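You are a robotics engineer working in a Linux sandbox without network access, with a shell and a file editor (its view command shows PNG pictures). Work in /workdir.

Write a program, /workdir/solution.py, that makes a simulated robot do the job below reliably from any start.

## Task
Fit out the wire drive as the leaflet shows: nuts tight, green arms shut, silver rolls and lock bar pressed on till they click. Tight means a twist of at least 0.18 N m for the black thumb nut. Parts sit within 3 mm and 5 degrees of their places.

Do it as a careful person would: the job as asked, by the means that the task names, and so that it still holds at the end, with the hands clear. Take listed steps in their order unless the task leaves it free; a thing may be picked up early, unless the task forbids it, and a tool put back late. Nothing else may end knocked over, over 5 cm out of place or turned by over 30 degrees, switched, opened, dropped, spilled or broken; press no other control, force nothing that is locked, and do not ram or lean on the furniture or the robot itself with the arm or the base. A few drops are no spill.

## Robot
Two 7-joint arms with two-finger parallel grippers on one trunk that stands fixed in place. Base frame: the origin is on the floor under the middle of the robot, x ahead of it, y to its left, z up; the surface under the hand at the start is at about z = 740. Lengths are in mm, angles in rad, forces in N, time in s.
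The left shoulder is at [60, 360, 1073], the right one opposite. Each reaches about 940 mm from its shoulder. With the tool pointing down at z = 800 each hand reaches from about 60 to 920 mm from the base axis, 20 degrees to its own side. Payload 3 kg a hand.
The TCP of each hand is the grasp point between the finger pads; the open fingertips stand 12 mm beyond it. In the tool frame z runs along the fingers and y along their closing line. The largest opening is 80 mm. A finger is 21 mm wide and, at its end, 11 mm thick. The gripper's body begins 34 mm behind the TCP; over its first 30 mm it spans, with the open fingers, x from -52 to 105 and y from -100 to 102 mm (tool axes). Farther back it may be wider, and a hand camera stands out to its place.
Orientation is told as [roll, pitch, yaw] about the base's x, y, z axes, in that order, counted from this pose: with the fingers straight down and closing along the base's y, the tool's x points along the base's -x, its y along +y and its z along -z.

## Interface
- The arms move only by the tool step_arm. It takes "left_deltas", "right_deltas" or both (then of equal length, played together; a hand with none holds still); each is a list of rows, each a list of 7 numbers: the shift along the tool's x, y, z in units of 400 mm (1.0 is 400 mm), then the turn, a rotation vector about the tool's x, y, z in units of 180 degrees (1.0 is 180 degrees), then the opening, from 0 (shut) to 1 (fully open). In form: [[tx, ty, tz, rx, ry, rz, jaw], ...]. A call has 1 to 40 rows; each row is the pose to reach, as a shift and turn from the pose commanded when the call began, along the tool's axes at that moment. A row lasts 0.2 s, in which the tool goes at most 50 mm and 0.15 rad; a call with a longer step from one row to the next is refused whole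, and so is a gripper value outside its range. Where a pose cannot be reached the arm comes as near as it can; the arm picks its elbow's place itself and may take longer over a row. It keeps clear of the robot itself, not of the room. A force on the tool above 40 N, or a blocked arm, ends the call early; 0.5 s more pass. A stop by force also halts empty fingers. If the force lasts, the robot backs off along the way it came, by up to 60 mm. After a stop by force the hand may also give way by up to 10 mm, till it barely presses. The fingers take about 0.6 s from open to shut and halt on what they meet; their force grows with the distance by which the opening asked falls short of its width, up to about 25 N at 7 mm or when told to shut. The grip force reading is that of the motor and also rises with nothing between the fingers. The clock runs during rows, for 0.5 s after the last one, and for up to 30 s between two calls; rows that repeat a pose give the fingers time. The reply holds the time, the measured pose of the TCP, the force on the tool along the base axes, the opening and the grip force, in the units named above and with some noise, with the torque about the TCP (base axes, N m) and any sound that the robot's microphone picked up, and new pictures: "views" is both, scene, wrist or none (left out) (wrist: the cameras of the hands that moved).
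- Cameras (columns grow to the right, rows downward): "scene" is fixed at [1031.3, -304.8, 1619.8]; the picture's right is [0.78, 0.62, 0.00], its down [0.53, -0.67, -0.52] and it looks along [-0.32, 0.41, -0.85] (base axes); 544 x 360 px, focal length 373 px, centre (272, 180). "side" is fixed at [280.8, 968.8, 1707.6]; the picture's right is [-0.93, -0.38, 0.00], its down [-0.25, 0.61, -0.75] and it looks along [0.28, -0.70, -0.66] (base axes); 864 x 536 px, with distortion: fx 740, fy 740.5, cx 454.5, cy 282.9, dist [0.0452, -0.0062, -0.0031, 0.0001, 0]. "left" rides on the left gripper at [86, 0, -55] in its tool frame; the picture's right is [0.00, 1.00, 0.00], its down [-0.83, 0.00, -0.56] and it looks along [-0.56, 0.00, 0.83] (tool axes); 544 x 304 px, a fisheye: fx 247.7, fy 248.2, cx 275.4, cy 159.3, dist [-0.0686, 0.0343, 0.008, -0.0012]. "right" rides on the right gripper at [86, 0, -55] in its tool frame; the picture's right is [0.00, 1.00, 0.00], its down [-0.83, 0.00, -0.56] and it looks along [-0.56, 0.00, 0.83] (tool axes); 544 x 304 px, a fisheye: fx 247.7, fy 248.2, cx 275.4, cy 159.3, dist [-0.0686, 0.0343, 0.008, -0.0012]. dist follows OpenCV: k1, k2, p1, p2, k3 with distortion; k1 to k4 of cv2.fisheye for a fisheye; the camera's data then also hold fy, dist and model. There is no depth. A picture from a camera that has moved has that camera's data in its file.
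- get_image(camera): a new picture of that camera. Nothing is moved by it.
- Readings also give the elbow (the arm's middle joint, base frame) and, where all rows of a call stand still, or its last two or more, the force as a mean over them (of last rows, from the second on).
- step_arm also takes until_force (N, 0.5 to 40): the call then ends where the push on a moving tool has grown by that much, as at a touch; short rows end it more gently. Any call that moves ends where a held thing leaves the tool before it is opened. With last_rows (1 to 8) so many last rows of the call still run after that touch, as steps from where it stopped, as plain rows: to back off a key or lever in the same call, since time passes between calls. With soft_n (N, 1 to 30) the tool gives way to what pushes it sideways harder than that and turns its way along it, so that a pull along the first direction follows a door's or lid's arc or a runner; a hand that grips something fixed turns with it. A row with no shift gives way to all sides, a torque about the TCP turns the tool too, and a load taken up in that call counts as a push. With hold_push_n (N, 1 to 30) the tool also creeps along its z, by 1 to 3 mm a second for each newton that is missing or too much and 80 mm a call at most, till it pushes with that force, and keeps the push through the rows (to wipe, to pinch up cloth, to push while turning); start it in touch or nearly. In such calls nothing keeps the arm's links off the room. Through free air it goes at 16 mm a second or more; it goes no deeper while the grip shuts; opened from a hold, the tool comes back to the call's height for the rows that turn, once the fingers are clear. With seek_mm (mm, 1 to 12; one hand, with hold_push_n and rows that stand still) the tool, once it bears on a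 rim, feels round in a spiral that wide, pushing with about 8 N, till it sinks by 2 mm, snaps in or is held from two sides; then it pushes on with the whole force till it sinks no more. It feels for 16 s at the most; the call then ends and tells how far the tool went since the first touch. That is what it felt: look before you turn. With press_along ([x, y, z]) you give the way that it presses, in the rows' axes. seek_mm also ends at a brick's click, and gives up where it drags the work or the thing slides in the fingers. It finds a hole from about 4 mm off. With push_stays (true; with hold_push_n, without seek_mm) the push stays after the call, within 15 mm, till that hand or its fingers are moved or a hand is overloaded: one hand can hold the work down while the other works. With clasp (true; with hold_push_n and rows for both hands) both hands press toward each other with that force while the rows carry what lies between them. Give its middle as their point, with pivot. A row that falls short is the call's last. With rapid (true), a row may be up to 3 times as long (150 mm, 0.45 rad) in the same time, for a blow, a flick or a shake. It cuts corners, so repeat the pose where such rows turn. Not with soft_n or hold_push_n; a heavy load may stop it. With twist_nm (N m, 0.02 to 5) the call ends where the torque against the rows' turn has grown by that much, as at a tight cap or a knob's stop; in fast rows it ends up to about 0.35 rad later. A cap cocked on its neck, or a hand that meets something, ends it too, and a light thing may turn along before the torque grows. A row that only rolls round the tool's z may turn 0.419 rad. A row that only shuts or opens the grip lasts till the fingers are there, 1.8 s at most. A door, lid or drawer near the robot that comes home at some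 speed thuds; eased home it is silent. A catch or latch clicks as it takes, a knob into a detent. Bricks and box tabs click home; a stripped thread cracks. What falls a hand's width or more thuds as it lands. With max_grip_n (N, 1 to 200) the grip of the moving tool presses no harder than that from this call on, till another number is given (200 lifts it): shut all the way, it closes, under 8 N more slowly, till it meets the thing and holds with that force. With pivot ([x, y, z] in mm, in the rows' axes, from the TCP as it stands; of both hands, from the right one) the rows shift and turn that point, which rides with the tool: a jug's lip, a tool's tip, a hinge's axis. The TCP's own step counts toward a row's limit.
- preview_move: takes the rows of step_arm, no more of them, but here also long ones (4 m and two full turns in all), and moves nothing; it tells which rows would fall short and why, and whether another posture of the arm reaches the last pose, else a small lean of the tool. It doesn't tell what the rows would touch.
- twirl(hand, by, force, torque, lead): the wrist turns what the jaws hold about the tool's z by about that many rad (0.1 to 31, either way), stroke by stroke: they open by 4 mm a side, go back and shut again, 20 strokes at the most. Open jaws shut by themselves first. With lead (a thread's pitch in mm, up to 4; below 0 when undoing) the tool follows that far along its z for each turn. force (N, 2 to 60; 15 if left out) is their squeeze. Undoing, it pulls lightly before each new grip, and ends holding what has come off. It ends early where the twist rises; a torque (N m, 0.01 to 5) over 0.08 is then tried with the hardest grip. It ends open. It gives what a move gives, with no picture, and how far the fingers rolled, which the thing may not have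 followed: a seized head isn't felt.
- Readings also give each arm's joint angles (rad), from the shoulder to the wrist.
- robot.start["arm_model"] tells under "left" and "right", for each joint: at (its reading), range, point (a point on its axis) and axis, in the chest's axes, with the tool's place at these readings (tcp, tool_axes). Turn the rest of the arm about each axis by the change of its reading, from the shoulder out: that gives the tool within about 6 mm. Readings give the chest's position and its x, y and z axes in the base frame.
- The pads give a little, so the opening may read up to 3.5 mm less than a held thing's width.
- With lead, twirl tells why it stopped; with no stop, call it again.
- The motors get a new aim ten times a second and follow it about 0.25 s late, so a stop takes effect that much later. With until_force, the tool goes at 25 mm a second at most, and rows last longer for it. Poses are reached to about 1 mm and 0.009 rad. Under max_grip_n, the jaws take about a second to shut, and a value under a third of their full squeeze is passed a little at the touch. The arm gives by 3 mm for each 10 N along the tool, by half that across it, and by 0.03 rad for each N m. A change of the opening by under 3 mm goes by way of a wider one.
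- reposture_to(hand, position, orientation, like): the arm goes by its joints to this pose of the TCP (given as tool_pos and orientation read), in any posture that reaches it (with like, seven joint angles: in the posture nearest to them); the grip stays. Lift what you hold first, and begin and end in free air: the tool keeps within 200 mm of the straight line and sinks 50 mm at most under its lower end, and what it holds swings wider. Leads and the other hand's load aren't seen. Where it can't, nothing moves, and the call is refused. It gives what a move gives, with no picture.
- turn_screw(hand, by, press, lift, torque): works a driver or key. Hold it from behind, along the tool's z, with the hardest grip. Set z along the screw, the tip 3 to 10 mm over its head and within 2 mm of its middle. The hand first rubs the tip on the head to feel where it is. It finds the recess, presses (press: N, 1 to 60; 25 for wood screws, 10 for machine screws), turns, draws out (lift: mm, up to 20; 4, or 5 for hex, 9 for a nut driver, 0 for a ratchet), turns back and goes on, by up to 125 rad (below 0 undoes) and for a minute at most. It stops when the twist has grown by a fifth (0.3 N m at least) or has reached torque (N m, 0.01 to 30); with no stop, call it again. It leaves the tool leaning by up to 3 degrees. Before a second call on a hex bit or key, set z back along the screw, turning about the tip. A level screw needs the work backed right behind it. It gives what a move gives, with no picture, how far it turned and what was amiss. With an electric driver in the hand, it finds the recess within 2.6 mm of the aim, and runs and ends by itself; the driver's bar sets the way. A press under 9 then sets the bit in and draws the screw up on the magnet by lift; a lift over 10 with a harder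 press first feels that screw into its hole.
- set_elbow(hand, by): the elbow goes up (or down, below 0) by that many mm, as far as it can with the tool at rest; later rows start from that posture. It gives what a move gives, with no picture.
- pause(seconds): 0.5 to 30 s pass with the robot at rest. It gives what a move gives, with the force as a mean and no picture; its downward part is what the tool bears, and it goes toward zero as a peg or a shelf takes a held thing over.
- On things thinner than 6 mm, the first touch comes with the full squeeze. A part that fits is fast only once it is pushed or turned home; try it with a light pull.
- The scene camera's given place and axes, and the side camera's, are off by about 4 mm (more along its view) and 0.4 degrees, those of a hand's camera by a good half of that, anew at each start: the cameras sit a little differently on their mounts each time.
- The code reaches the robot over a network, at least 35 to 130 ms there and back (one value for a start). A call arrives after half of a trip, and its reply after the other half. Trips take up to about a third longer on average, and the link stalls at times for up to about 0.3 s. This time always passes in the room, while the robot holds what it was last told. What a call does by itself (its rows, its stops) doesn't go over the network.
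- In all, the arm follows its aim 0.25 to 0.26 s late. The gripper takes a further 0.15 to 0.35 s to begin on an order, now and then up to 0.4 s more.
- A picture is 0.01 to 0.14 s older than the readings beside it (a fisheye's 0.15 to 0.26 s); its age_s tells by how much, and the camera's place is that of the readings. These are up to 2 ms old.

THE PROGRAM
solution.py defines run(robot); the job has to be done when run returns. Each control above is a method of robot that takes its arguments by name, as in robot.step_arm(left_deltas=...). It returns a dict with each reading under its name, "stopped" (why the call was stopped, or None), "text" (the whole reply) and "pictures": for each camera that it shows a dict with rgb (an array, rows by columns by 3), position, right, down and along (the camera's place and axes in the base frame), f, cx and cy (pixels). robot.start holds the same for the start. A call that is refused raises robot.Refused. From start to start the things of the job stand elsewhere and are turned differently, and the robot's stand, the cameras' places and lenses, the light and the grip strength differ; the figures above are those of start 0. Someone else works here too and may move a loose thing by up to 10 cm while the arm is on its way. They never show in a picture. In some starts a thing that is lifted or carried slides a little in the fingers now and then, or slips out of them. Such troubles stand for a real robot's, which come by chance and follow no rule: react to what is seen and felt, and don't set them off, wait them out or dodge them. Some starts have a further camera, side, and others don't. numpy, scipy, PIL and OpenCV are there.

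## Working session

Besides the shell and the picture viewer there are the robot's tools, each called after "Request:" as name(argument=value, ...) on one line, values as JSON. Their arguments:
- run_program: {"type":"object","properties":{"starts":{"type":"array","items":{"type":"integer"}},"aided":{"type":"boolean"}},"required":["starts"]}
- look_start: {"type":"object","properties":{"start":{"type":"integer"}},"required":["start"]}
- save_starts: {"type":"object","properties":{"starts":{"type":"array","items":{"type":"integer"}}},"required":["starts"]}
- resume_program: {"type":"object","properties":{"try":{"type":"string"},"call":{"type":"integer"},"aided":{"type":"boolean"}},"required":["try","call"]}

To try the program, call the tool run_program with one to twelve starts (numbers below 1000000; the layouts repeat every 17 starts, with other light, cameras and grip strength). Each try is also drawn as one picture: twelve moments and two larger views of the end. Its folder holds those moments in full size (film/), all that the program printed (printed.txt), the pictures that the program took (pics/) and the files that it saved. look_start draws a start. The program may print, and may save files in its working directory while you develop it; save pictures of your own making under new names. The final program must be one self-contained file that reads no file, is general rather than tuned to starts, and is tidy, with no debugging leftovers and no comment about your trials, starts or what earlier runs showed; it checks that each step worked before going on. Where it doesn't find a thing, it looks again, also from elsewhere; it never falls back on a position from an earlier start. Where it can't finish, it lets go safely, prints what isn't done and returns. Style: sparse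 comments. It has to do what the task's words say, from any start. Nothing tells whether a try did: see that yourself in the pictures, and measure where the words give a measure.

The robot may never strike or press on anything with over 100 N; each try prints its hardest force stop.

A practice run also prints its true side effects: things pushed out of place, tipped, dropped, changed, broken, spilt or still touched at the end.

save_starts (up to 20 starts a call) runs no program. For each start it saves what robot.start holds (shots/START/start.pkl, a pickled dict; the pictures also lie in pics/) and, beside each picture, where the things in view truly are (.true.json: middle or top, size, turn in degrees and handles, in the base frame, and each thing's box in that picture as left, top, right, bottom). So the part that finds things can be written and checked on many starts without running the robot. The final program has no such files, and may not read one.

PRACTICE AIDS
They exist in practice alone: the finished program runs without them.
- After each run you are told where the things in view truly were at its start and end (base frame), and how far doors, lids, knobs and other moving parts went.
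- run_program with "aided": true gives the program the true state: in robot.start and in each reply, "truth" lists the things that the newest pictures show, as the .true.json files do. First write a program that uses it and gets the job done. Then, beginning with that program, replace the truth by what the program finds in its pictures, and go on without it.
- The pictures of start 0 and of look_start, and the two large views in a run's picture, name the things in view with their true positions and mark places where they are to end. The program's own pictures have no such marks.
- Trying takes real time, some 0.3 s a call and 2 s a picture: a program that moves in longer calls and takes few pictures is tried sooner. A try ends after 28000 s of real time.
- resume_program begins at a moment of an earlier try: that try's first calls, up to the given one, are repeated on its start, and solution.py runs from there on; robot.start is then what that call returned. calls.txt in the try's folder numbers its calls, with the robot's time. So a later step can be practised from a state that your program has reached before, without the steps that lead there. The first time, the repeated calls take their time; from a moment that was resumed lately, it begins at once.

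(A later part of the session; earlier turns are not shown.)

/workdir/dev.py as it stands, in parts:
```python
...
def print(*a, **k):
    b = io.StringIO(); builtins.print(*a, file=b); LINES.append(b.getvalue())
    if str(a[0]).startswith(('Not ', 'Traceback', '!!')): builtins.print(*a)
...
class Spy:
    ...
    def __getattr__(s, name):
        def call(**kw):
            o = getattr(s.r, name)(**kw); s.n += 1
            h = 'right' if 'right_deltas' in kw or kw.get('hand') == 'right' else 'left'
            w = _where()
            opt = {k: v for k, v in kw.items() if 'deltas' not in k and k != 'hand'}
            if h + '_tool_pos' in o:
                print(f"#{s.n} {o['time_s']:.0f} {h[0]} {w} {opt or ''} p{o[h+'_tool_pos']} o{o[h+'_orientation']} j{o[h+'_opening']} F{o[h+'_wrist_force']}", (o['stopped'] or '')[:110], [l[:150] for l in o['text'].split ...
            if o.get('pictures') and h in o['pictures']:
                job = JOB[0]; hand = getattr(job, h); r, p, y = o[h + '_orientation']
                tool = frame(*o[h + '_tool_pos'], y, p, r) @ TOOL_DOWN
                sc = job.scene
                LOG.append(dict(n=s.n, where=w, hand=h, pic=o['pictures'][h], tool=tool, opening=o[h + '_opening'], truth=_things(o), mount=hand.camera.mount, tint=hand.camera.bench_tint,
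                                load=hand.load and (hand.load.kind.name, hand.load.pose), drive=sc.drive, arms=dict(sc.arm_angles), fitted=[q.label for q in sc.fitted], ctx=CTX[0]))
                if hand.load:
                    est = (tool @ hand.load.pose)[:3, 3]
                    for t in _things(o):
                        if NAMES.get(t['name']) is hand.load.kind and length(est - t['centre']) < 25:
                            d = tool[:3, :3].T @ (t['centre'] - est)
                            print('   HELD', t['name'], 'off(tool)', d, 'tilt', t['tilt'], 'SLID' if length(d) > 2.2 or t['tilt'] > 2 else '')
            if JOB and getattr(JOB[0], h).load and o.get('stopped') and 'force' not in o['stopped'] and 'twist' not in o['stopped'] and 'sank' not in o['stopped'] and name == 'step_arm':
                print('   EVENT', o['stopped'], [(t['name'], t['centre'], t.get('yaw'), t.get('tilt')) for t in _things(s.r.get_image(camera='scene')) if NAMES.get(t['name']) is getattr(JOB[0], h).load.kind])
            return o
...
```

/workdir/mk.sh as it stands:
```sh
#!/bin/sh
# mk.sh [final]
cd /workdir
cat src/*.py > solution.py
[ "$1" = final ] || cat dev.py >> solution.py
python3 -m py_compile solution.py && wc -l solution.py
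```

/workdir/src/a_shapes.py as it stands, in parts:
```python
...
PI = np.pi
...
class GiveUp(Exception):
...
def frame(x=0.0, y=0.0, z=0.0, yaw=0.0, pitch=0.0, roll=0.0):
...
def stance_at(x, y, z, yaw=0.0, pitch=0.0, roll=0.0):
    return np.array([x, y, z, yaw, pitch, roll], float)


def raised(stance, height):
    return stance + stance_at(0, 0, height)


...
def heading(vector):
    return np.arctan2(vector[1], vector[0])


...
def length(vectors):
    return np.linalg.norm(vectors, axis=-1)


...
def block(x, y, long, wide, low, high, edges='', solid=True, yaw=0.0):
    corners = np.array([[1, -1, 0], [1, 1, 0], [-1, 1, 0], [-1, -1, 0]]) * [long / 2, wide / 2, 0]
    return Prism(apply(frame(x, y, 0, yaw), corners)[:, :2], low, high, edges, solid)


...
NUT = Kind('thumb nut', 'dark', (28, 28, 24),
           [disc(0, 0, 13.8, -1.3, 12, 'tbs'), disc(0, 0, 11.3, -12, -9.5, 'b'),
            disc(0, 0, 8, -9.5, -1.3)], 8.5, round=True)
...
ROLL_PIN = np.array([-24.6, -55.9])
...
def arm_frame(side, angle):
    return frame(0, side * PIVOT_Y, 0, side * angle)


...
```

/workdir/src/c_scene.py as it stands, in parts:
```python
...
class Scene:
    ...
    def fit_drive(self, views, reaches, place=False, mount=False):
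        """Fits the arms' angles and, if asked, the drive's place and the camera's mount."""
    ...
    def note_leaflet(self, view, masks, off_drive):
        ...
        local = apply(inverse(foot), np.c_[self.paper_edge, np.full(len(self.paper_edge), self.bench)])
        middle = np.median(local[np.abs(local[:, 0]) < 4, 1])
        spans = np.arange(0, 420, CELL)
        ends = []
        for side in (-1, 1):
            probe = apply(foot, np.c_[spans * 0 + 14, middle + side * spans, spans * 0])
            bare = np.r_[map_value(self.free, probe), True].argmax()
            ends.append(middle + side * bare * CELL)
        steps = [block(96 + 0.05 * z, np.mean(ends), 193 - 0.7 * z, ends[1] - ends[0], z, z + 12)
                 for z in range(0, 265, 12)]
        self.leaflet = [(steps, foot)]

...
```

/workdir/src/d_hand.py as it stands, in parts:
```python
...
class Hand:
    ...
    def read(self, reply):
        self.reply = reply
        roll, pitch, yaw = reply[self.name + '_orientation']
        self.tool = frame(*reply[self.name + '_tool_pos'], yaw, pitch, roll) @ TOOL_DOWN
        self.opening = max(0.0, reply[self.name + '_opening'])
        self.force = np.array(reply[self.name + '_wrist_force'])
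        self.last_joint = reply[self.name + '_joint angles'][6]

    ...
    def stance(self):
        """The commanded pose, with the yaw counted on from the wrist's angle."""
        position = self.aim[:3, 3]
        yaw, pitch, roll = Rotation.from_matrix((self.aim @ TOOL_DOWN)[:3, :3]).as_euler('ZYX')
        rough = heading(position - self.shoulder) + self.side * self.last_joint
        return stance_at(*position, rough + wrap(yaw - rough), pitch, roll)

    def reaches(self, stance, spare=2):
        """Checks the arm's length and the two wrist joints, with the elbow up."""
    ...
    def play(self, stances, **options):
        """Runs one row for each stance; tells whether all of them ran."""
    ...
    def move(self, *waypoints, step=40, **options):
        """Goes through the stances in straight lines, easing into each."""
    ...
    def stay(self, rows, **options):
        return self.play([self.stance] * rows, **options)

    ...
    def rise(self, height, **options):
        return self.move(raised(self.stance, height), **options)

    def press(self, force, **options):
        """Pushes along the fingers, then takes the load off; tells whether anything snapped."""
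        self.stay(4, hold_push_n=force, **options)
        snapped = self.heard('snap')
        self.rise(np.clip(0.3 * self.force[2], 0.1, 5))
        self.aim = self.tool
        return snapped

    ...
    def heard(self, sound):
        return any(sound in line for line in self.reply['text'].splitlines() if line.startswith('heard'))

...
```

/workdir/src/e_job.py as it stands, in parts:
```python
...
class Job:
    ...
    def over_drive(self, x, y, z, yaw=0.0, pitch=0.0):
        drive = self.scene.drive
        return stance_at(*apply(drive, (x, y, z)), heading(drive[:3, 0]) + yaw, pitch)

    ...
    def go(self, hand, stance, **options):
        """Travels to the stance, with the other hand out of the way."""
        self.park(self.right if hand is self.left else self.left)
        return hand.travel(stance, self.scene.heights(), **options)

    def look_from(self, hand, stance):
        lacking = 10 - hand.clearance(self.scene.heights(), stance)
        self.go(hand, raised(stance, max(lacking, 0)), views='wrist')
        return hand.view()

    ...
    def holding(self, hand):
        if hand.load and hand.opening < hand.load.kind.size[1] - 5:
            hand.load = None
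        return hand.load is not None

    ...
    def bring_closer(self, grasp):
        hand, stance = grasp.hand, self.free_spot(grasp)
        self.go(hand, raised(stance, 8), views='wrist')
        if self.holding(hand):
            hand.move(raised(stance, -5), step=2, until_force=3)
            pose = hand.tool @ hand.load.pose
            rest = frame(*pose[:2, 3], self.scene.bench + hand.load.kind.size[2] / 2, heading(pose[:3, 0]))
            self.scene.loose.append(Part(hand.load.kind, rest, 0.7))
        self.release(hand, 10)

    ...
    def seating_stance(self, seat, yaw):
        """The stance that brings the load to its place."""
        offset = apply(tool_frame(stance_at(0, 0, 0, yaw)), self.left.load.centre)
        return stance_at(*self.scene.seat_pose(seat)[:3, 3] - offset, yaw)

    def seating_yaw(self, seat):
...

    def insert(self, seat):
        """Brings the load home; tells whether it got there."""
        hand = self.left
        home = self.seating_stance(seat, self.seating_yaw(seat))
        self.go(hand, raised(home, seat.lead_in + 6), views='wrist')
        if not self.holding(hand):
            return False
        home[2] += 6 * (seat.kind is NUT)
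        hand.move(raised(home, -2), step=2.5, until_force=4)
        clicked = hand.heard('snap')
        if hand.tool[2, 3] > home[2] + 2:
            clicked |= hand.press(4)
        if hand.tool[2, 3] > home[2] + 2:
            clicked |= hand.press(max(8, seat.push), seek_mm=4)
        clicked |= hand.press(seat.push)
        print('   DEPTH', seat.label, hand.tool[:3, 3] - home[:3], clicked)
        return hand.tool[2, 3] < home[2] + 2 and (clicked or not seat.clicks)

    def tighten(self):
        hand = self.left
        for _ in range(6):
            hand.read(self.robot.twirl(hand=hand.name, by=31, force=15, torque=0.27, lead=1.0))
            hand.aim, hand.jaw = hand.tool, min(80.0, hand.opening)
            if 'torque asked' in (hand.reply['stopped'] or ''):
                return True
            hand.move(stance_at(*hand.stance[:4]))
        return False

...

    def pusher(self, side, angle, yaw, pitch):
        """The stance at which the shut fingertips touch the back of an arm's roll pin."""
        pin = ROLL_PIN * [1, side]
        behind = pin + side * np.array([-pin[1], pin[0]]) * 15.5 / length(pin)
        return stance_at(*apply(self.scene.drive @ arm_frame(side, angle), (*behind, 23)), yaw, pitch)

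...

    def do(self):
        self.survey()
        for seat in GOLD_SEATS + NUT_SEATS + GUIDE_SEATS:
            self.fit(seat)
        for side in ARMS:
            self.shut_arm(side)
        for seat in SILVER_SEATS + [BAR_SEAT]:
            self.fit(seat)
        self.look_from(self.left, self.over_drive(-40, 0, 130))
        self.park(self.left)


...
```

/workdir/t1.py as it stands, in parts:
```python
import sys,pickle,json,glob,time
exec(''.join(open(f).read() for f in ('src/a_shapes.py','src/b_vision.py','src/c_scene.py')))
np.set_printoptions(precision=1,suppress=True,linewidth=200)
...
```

```bash
cd /workdir && sed -n '/FIT left silver/,$p' runs/020_start24/log.txt | sed -e 's/fit>fit>//' -e "s/the commanded pose is now the measured one//" -e 's/stopped in row//' | cut -c1-215 | grep -v "fetch>confirm" | head -70; grep -n "shut_arm" -A1 runs/020_start24/log.txt | cut -c1-200 | head -50
```

```text
== FIT left silver roll
   SAW silver [ 597.3 -152.2] s0.96 e[ 0.3 -0.2] | silver [ 687.7 -237.6] s0.87 e[ 0.7 -0.6]
#120 604 l fetch>pick>go>travel>move  p[597.3, -153.0, 774.4] o[0.0, 0.0, -0.875] j55.8 F[-0.3, -0.1, 0.6]  
#121 606 l fetch>pick>move {'until_force': 6} p[597.4, -152.3, 756.0] o[0.0, 0.0, -0.875] j55.8 F[0.3, -0.7, -0.4]  
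#122 608 l fetch>pick>set_jaw>stay {'views': 'wrist'} p[597.2, -152.2, 755.8] o[0.0, 0.0, -0.867] j38.3 F[-1.4, -0.4, -0.2]  
#123 612 l insert>go>travel>move {'views': 'wrist'} p[735.0, 86.8, 820.8] o[0.004, 0.0, 0.005] j38.3 F[-0.3, 0.3, -1.3]  
   HELD silver pressure roll off(tool) [0.1 0.2 0.1] tilt 0 
#124 615 l insert>move {'until_force': 4} p[735.6, 85.9, 802.1] o[0.002, -0.002, 0.005] j38.3 F[0.9, 0.1, -1.5]  9 (left hand): the force on the tool changed by as much as was asked; the commanded pose now li ['hear
#125 616 l insert>press>stay {'hold_push_n': 12} p[735.8, 85.8, 802.1] o[0.002, -0.002, 0.009] j38.3 F[-2.7, 2.7, 11.5]  
#126 617 l insert>press>rise>move  p[735.6, 85.9, 802.1] o[0.002, -0.004, 0.007] j38.3 F[0.1, 0.4, 5.8]  
   DEPTH left silver roll [ 0.2 -0.3  0.3] True
#127 619 l release>set_jaw>stay  p[735.6, 85.9, 802.1] o[0.002, -0.002, 0.005] j46.1 F[-0.4, -0.3, -0.2]  
#128 620 l release>rise>move  p[734.4, 85.4, 837.3] o[0.002, -0.002, 0.007] j46.1 F[-0.2, -0.4, 0.6]  
#129 621 l view>stay {'views': 'wrist'} p[734.4, 85.2, 837.3] o[0.002, -0.002, 0.005] j46.1 F[-0.6, -0.3, 0.1]  
== FIT right silver roll
   SAW silver [ 687.9 -237.1] s0.92 e[ 0.9 -0.1]
#132 631 r fetch>pick>go>travel>move  p[687.3, -238.5, 774.0] o[0.004, -0.005, 0.874] j55.1 F[-0.5, 0.6, -0.7]  
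#133 633 r fetch>pick>move {'until_force': 6} p[687.7, -238.1, 753.7] o[0.004, -0.005, 0.874] j55.1 F[-0.6, -0.5, -0.2]  
#134 635 r fetch>pick>set_jaw>stay {'views': 'wrist'} p[687.7, -238.3, 753.6] o[0.004, -0.005, 0.874] j38.9 F[-0.8, 0.4, -0.8]  
#135 637 r fetch>bring_closer>go>travel>move {'views': 'wrist'} p[610.1, -165.4, 761.4] o[0.002, -0.002, 0.871] j38.9 F[0.0, -0.3, -1.8]  
   HELD silver pressure roll off(tool) [ 0.8  0.3 -0.1] tilt 1 
#136 639 r fetch>bring_closer>move {'until_force': 3} p[609.8, -165.8, 753.4] o[0.002, -0.002, 0.871] j38.9 F[0.8, -0.6, -1.2]  7 (right hand): the force on the tool changed by as much as was asked; the commanded po
#137 641 r fetch>bring_closer>release>set_jaw>stay  p[609.7, -165.6, 753.4] o[0.002, -0.002, 0.871] j49.0 F[0.4, -0.1, -0.4]  
#138 642 r fetch>bring_closer>release>rise>move  p[610.4, -165.4, 793.3] o[0.002, -0.002, 0.871] j49.0 F[-0.5, -0.5, 0.4]  
   SAW silver [ 610.6 -164.8] s0.94 e[0.6 0.2]
#141 653 l fetch>pick>go>travel>move  p[610.5, -165.1, 774.6] o[0.0, 0.002, -0.871] j55.1 F[0.7, -1.0, -0.1]  
#142 654 l fetch>pick>move {'until_force': 6} p[610.4, -165.7, 754.2] o[0.0, 0.002, -0.871] j55.1 F[-0.2, 0.5, -0.3]  
#143 656 l fetch>pick>set_jaw>stay {'views': 'wrist'} p[610.4, -165.8, 754.3] o[0.0, 0.002, -0.871] j38.2 F[0.4, 0.8, -0.6]  
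#144 660 l insert>go>travel>move {'views': 'wrist'} p[737.9, 13.3, 819.3] o[-0.002, -0.003, -0.524] j38.2 F[-0.1, 0.0, -1.3]  
   HELD silver pressure roll off(tool) [ 0.  -0.7  0.1] tilt 0 
#145 662 l insert>move {'until_force': 4} p[737.3, 13.4, 811.5] o[-0.002, -0.002, -0.524] j38.2 F[-0.5, -0.1, -0.6]  6 (left hand): the force on the tool changed by as much as was asked; the commanded pose now li 
#146 663 l insert>press>stay {'hold_push_n': 4} p[737.2, 13.5, 811.1] o[-0.002, -0.002, -0.524] j38.2 F[-0.6, 1.8, 2.5]  
#147 664 l insert>press>rise>move  p[737.4, 13.6, 811.0] o[-0.002, -0.002, -0.525] j38.2 F[-2.8, 1.4, 1.0]  
#148 674 l insert>press>stay {'hold_push_n': 12, 'seek_mm': 4} p[736.5, 15.1, 804.7] o[-0.143, -0.031, -0.516] j38.2 F[-0.4, -0.1, 1.3]  4 (left hand): it sank and bears again, or is held from two sides; the command
#149 675 l insert>press>rise>move  p[736.5, 15.1, 804.8] o[-0.141, -0.03, -0.517] j38.2 F[0.9, 0.2, 0.9]  
#150 676 l insert>press>stay {'hold_push_n': 12} p[737.2, 15.2, 804.5] o[-0.145, -0.033, -0.517] j38.2 F[-3.2, 5.0, 9.2]  
#151 677 l insert>press>rise>move  p[737.2, 15.3, 804.5] o[-0.145, -0.031, -0.517] j38.2 F[-2.2, 2.5, 6.0]  
   DEPTH right silver roll [0.9 1.6 4.2] False
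#152 679 l rise>move  p[735.4, 14.3, 821.9] o[-0.143, -0.03, -0.517] j38.2 F[0.5, 0.6, -1.0]  
#153 682 l bring_closer>go>travel>move {'views': 'wrist'} p[596.9, 13.9, 763.2] o[-0.002, -0.033, -0.115] j38.2 F[-0.2, 0.5, -0.8]  
   HELD silver pressure roll off(tool) [ 0.5  0.  -0. ] tilt 2 
#154 684 l bring_closer>move {'until_force': 3} p[595.7, 13.9, 754.7] o[-0.002, -0.032, -0.115] j38.2 F[0.4, 0.1, -0.3]  6 (left hand): the force on the tool changed by as much as was asked; the commanded pose now l
#155 686 l bring_closer>release>set_jaw>stay  p[596.9, 14.1, 754.8] o[-0.002, -0.032, -0.115] j48.5 F[-0.2, 0.1, -1.0]  
#156 687 l bring_closer>release>rise>move  p[595.4, 14.4, 795.3] o[-0.002, -0.032, -0.115] j48.5 F[0.6, 1.4, -0.4]  
   SAW silver [595.9  14.2] s0.95 e[-0.1  0.2]
#158 691 l fetch>pick>go>travel>move  p[595.9, 14.6, 774.4] o[0.004, 0.002, -0.347] j54.3 F[0.6, -0.2, -0.1]  
#159 692 l fetch>pick>move {'until_force': 6} p[595.0, 15.4, 754.5] o[0.004, 0.002, -0.347] j54.3 F[-0.3, -0.1, -0.6]  
#160 694 l fetch>pick>set_jaw>stay {'views': 'wrist'} p[594.9, 15.2, 754.6] o[0.002, 0.002, -0.355] j38.6 F[-0.4, -0.2, -0.9]  
#161 700 l insert>go>travel>move  p[708.4, 13.9, 846.4] o[0.0, -0.002, -2.553] j38.6 F[0.7, -0.2, -1.5]  
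#162 702 l insert>go>travel>move {'views': 'wrist'} p[737.7, 13.2, 819.3] o[-0.004, -0.004, -3.138] j38.6 F[-0.1, 0.3, -1.3]  
   HELD silver pressure roll off(tool) [ 0.6  0.2 -0.2] tilt 0 
#163 704 l insert>move {'until_force': 4} p[737.1, 14.0, 810.5] o[-0.004, -0.004, -3.138] j38.6 F[0.5, 0.1, -0.9]  6 (left hand): the force on the tool changed by as much as was asked; the commanded pose now li 
#164 706 l insert>press>stay {'hold_push_n': 4} p[737.0, 14.2, 804.5] o[-0.004, -0.005, -3.138] j38.6 F[-0.9, -0.8, -0.7]  
#165 706 l insert>press>rise>move  p[736.9, 14.2, 804.0] o[-0.004, -0.005, -3.138] j38.6 F[-0.9, 0.0, -0.7]  
#166 708 l insert>press>stay {'hold_push_n': 12, 'seek_mm': 4} p[736.6, 14.0, 800.8] o[0.0, 0.0, -3.14] j38.6 F[1.2, 0.3, -0.3]  4 (left hand): it sank and bears again, or is held from two sides; the commanded pose 
#167 709 l insert>press>rise>move  p[736.6, 14.0, 800.8] o[0.0, 0.0, -3.138] j38.6 F[0.9, -1.2, -2.3]  
#168 710 l insert>press>stay {'hold_push_n': 12} p[736.8, 14.1, 800.8] o[0.0, 0.002, 3.14] j38.6 F[-6.4, 4.1, 11.6]  
#169 711 l insert>press>rise>move  p[736.8, 14.1, 800.8] o[0.0, 0.0, 3.14] j38.6 F[-3.7, 2.4, 6.6]  
   DEPTH right silver roll [-0.2  0.1  0.2] True
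#170 714 l release>set_jaw>stay  p[736.8, 14.1, 800.7] o[0.0, 0.002, 3.14] j46.7 F[-0.2, 0.7, -0.1]  
#171 715 l release>rise>move  p[738.0, 15.2, 837.3] o[0.0, 0.002, 3.141] j46.7 F[-0.4, -0.1, 0.8]  
#172 716 l view>stay {'views': 'wrist'} p[737.8, 14.9, 837.2] o[0.0, 0.002, 3.14] j46.7 F[-0.4, 0.4, 0.0]  
== FIT lock bar
   SAW lock [ 905.3 -196.1] s0.82 e[-1.7 -3.1] -0d
#175 729 l fetch>pick>go>park>travel>move  p[430.8, 520.2, 999.1] o[-0.002, 0.002, -0.002] j46.7 F[-0.6, 0.3, -0.3]  
#176 731 r fetch>pick>go>travel>move  p[904.6, -195.1, 777.9] o[-0.002, -0.557, 0.843] j44.6 F[0.5, 0.2, 0.2]  
#177 732 r fetch>pick>move {'until_force': 6} p[905.4, -196.2, 758.0] o[-0.004, -0.559, 0.843] j44.6 F[-0.3, 1.5, 0.0]  
#178 734 r fetch>pick>set_jaw>stay {'views': 'wrist'} p[905.2, -196.4, 757.7] o[-0.004, -0.559, 0.836] j21.4 F[-0.5, -0.3, 0.3]  
#179 738 r fetch>bring_closer>go>travel>move {'views': 'wrist'} p[624.8, -149.5, 767.6] o[-0.004, -0.559, 0.838] j21.4 F[0.0, 0.3, 0.2]  
   HELD red lock bar off(tool) [-1.9 -0.6  1.2] tilt 1 SLID
149:#107 567 l shut_arm>go>travel>move  p[801.0, 94.8, 828.6] o[-0.002, 0.005, -0.3] j0.1 F[-0.1, 0.1, -0.3]  
150:#108 569 l shut_arm>move {'until_force': 6} p[801.0, 95.1, 802.0] o[-0.004, -0.002, -0.293] j0.1 F[0.9, 0.5, 0.1]  
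151:#109 574 l shut_arm {'until_force': 6} p[749.4, 79.7, 802.4] o[-0.004, -0.002, -0.295] j0.1 F[-0.4, -0.2, 0.0] stopped in row 22 (left hand): the force on the tool changed by as much as was asked;
152:#110 575 l shut_arm>move  p[753.9, 79.1, 803.2] o[0.003, 0.003, -0.295] j0.1 F[1.3, 0.4, -0.3]  
153:#111 576 l shut_arm>rise>move  p[753.6, 80.0, 843.4] o[0.003, 0.003, -0.295] j0.1 F[-0.1, -0.6, -0.1]  
154:#112 581 l shut_arm>look_from>go>travel>move {'views': 'wrist'} p[749.9, 80.3, 879.4] o[-0.002, 0.001, -1.571] j79.6 F[0.2, -0.4, 0.7]  
155-   DRIVE [760.21, 50.2, 780.1] 0.0032 {1: 0.0, -1: 45.1} share 0.85 mount [85.49, 0.91, -53.31]
156:#113 585 l shut_arm>go>travel>move  p[801.8, 6.9, 828.5] o[0.0, -0.167, -0.3] j0.0 F[-0.2, -0.4, -0.9]  
157:#114 587 l shut_arm>move {'until_force': 6} p[801.1, 4.4, 803.5] o[0.0, -0.167, -0.3] j0.0 F[0.9, -0.1, 0.6]  
158:#115 592 l shut_arm {'until_force': 6} p[750.7, 21.4, 804.2] o[0.0, -0.171, -0.298] j0.0 F[3.4, -1.2, -1.6] stopped in row 23 (left hand): the force on the tool changed by as much as was asked; th
159:#116 593 l shut_arm>move  p[754.2, 19.7, 801.6] o[0.0, -0.169, -0.301] j0.0 F[0.2, 0.6, -1.1]  
160:#117 594 l shut_arm>rise>move  p[753.9, 19.1, 841.4] o[0.0, -0.171, -0.3] j0.0 F[0.1, 0.3, 1.2]  
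161:#118 598 l shut_arm>look_from>go>travel>move {'views': 'wrist'} p[750.7, 19.8, 879.2] o[0.003, 0.0, -1.561] j79.9 F[-0.7, -0.4, 0.1]  
162-   DRIVE [760.21, 50.2, 780.1] 0.0032 {1: -0.1, -1: -0.2} share 0.82 mount [85.49, 0.91, -53.31]
```

```bash
cd /workdir && python3 - <<'EOF'
import re
p='src/e_job.py'; s=open(p).read()
a=s.index("    def insert(self, seat):"); b=s.index("    def tighten(self):")
s=s[:a]+'''    def insert(self, seat):
        """Brings the load home; tells whether it got there."""
        hand = self.left
        home = self.seating_stance(seat, self.seating_yaw(seat))
        self.go(hand, raised(home, seat.lead_in + 6), views='wrist')
        above = raised(home, seat.lead_in + 3)
        home[2] += 6 * (seat.kind is NUT)
        for _ in range(2):
            if not self.holding(hand):
                return False
            hand.settle(above)
            hand.move(raised(home, -2), step=2.5, until_force=4)
            clicked = hand.heard('snap')
            if hand.tool[2, 3] > home[2] + 2:
                clicked |= hand.press(5, rows=8)
            if hand.tool[2, 3] > home[2] + 2:
                clicked |= hand.press(max(8, seat.push), seek_mm=4)
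            clicked |= hand.press(seat.push)
            print('   DEPTH', seat.label, hand.tool[:3, 3] - home[:3], clicked)
            if hand.tool[2, 3] < home[2] + 2 and (clicked or not seat.clicks):
                return True
            hand.move(np.r_[hand.stance[:2], above[2], hand.stance[3:]], step=4)
        return False

'''+s[b:]
a=s.index("    def pusher(self"); b=s.index("    def do(self):")
s=s[:a]+'''    def pusher(self, side, angle, gap=0.0):
        """The stance at which the shut fingertips stand behind an arm's roll pin."""
        pin = ROLL_PIN * [1, side]
        back = side * np.array([-pin[1], pin[0]]) / length(pin)
        pose = self.scene.drive @ arm_frame(side, angle) @ frame(*pin, 23, heading(back)) @ frame(14.5 + gap)
        stances = [stance_at(*pose[:3, 3], heading(pose[:3, 0]), pitch) for pitch in np.arange(0, -0.3, -0.02)]
        return next((stance for stance in stances if self.left.reaches(stance, 4)), stances[-1])

    def shut_arm(self, side):
        hand, scene = self.left, self.scene
        for _ in range(4):
            angle = scene.arm_angles[side]
            start = self.pusher(side, angle, gap=5)
            hand.jaw = 0
            self.go(hand, raised(start, 24))
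            hand.settle(raised(start, 18))
            if hand.move(start, step=4, until_force=6):
                angles = np.r_[np.arange(angle + 0.04, 0.08, -0.05), np.arange(0.08, -0.09, -0.015)]
                hand.play([self.pusher(side, at) for at in angles], until_force=6)
                hand.move(self.pusher(side, 0, gap=4), step=3)
                scene.arm_angles[side] = 0.0
            hand.rise(40)
            hand.jaw = 80
            scene.fit_drive([self.look_from(hand, self.over_drive(-10, side * 30, 100, -PI / 2))], (6, 3, 2))
            if abs(scene.arm_angles[side]) < 0.025:
                return
        raise GiveUp('an arm would not shut')

'''+s[b:]
s=s.replace("""            if self.holding(hand):
                hand.rise(seat.lead_in + 8)
""","""            if self.holding(hand):
""")
open(p,'w').write(s)
p='src/d_hand.py'; s=open(p).read()
s=s.replace('''    def press(self, force, **options):
        """Pushes along the fingers, then takes the load off; tells whether anything snapped."""
        self.stay(4, hold_push_n=force, **options)
''','''    def settle(self, stance):
        """Makes up for what a move to the stance falls short."""
        for _ in range(4):
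            self.aim = self.tool
            self.move(stance, step=4)
            if length(self.tool[:2, 3] - stance[:2]) < 0.5:
                return

    def press(self, force, rows=4, **options):
        """Pushes along the fingers, then takes the load off; tells whether anything snapped."""
        self.stay(rows, hold_push_n=force, **options)
''')
open(p,'w').write(s)
p='src/c_scene.py'; s=open(p).read()
s=s.replace("""        steps = [block(96""","""        if ends[1] - ends[0] < 100:
            return
        steps = [block(96""")
open(p,'w').write(s)
p='dev.py'; s=open(p).read()
s=s.replace("""                print('   EVENT', o['stopped'],""","""                print('!! EVENT', s.n, w[-40:], np.round(o[h + '_tool_pos']), o['stopped'][:70],""")
s=s.replace("""                            print('   HELD', t['name'], 'off(tool)', d, 'tilt', t['tilt'], 'SLID' if length(d) > 2.2 or t['tilt'] > 2 else '')""","""                            print('!! SLID %d' % s.n if length(d) > 2.6 or t['tilt'] > 3 else '   HELD', t['name'], 'off(tool)', d, 'tilt', t['tilt'])""")
open(p,'w').write(s)
EOF
./mk.sh
```

```text
1349 solution.py
```

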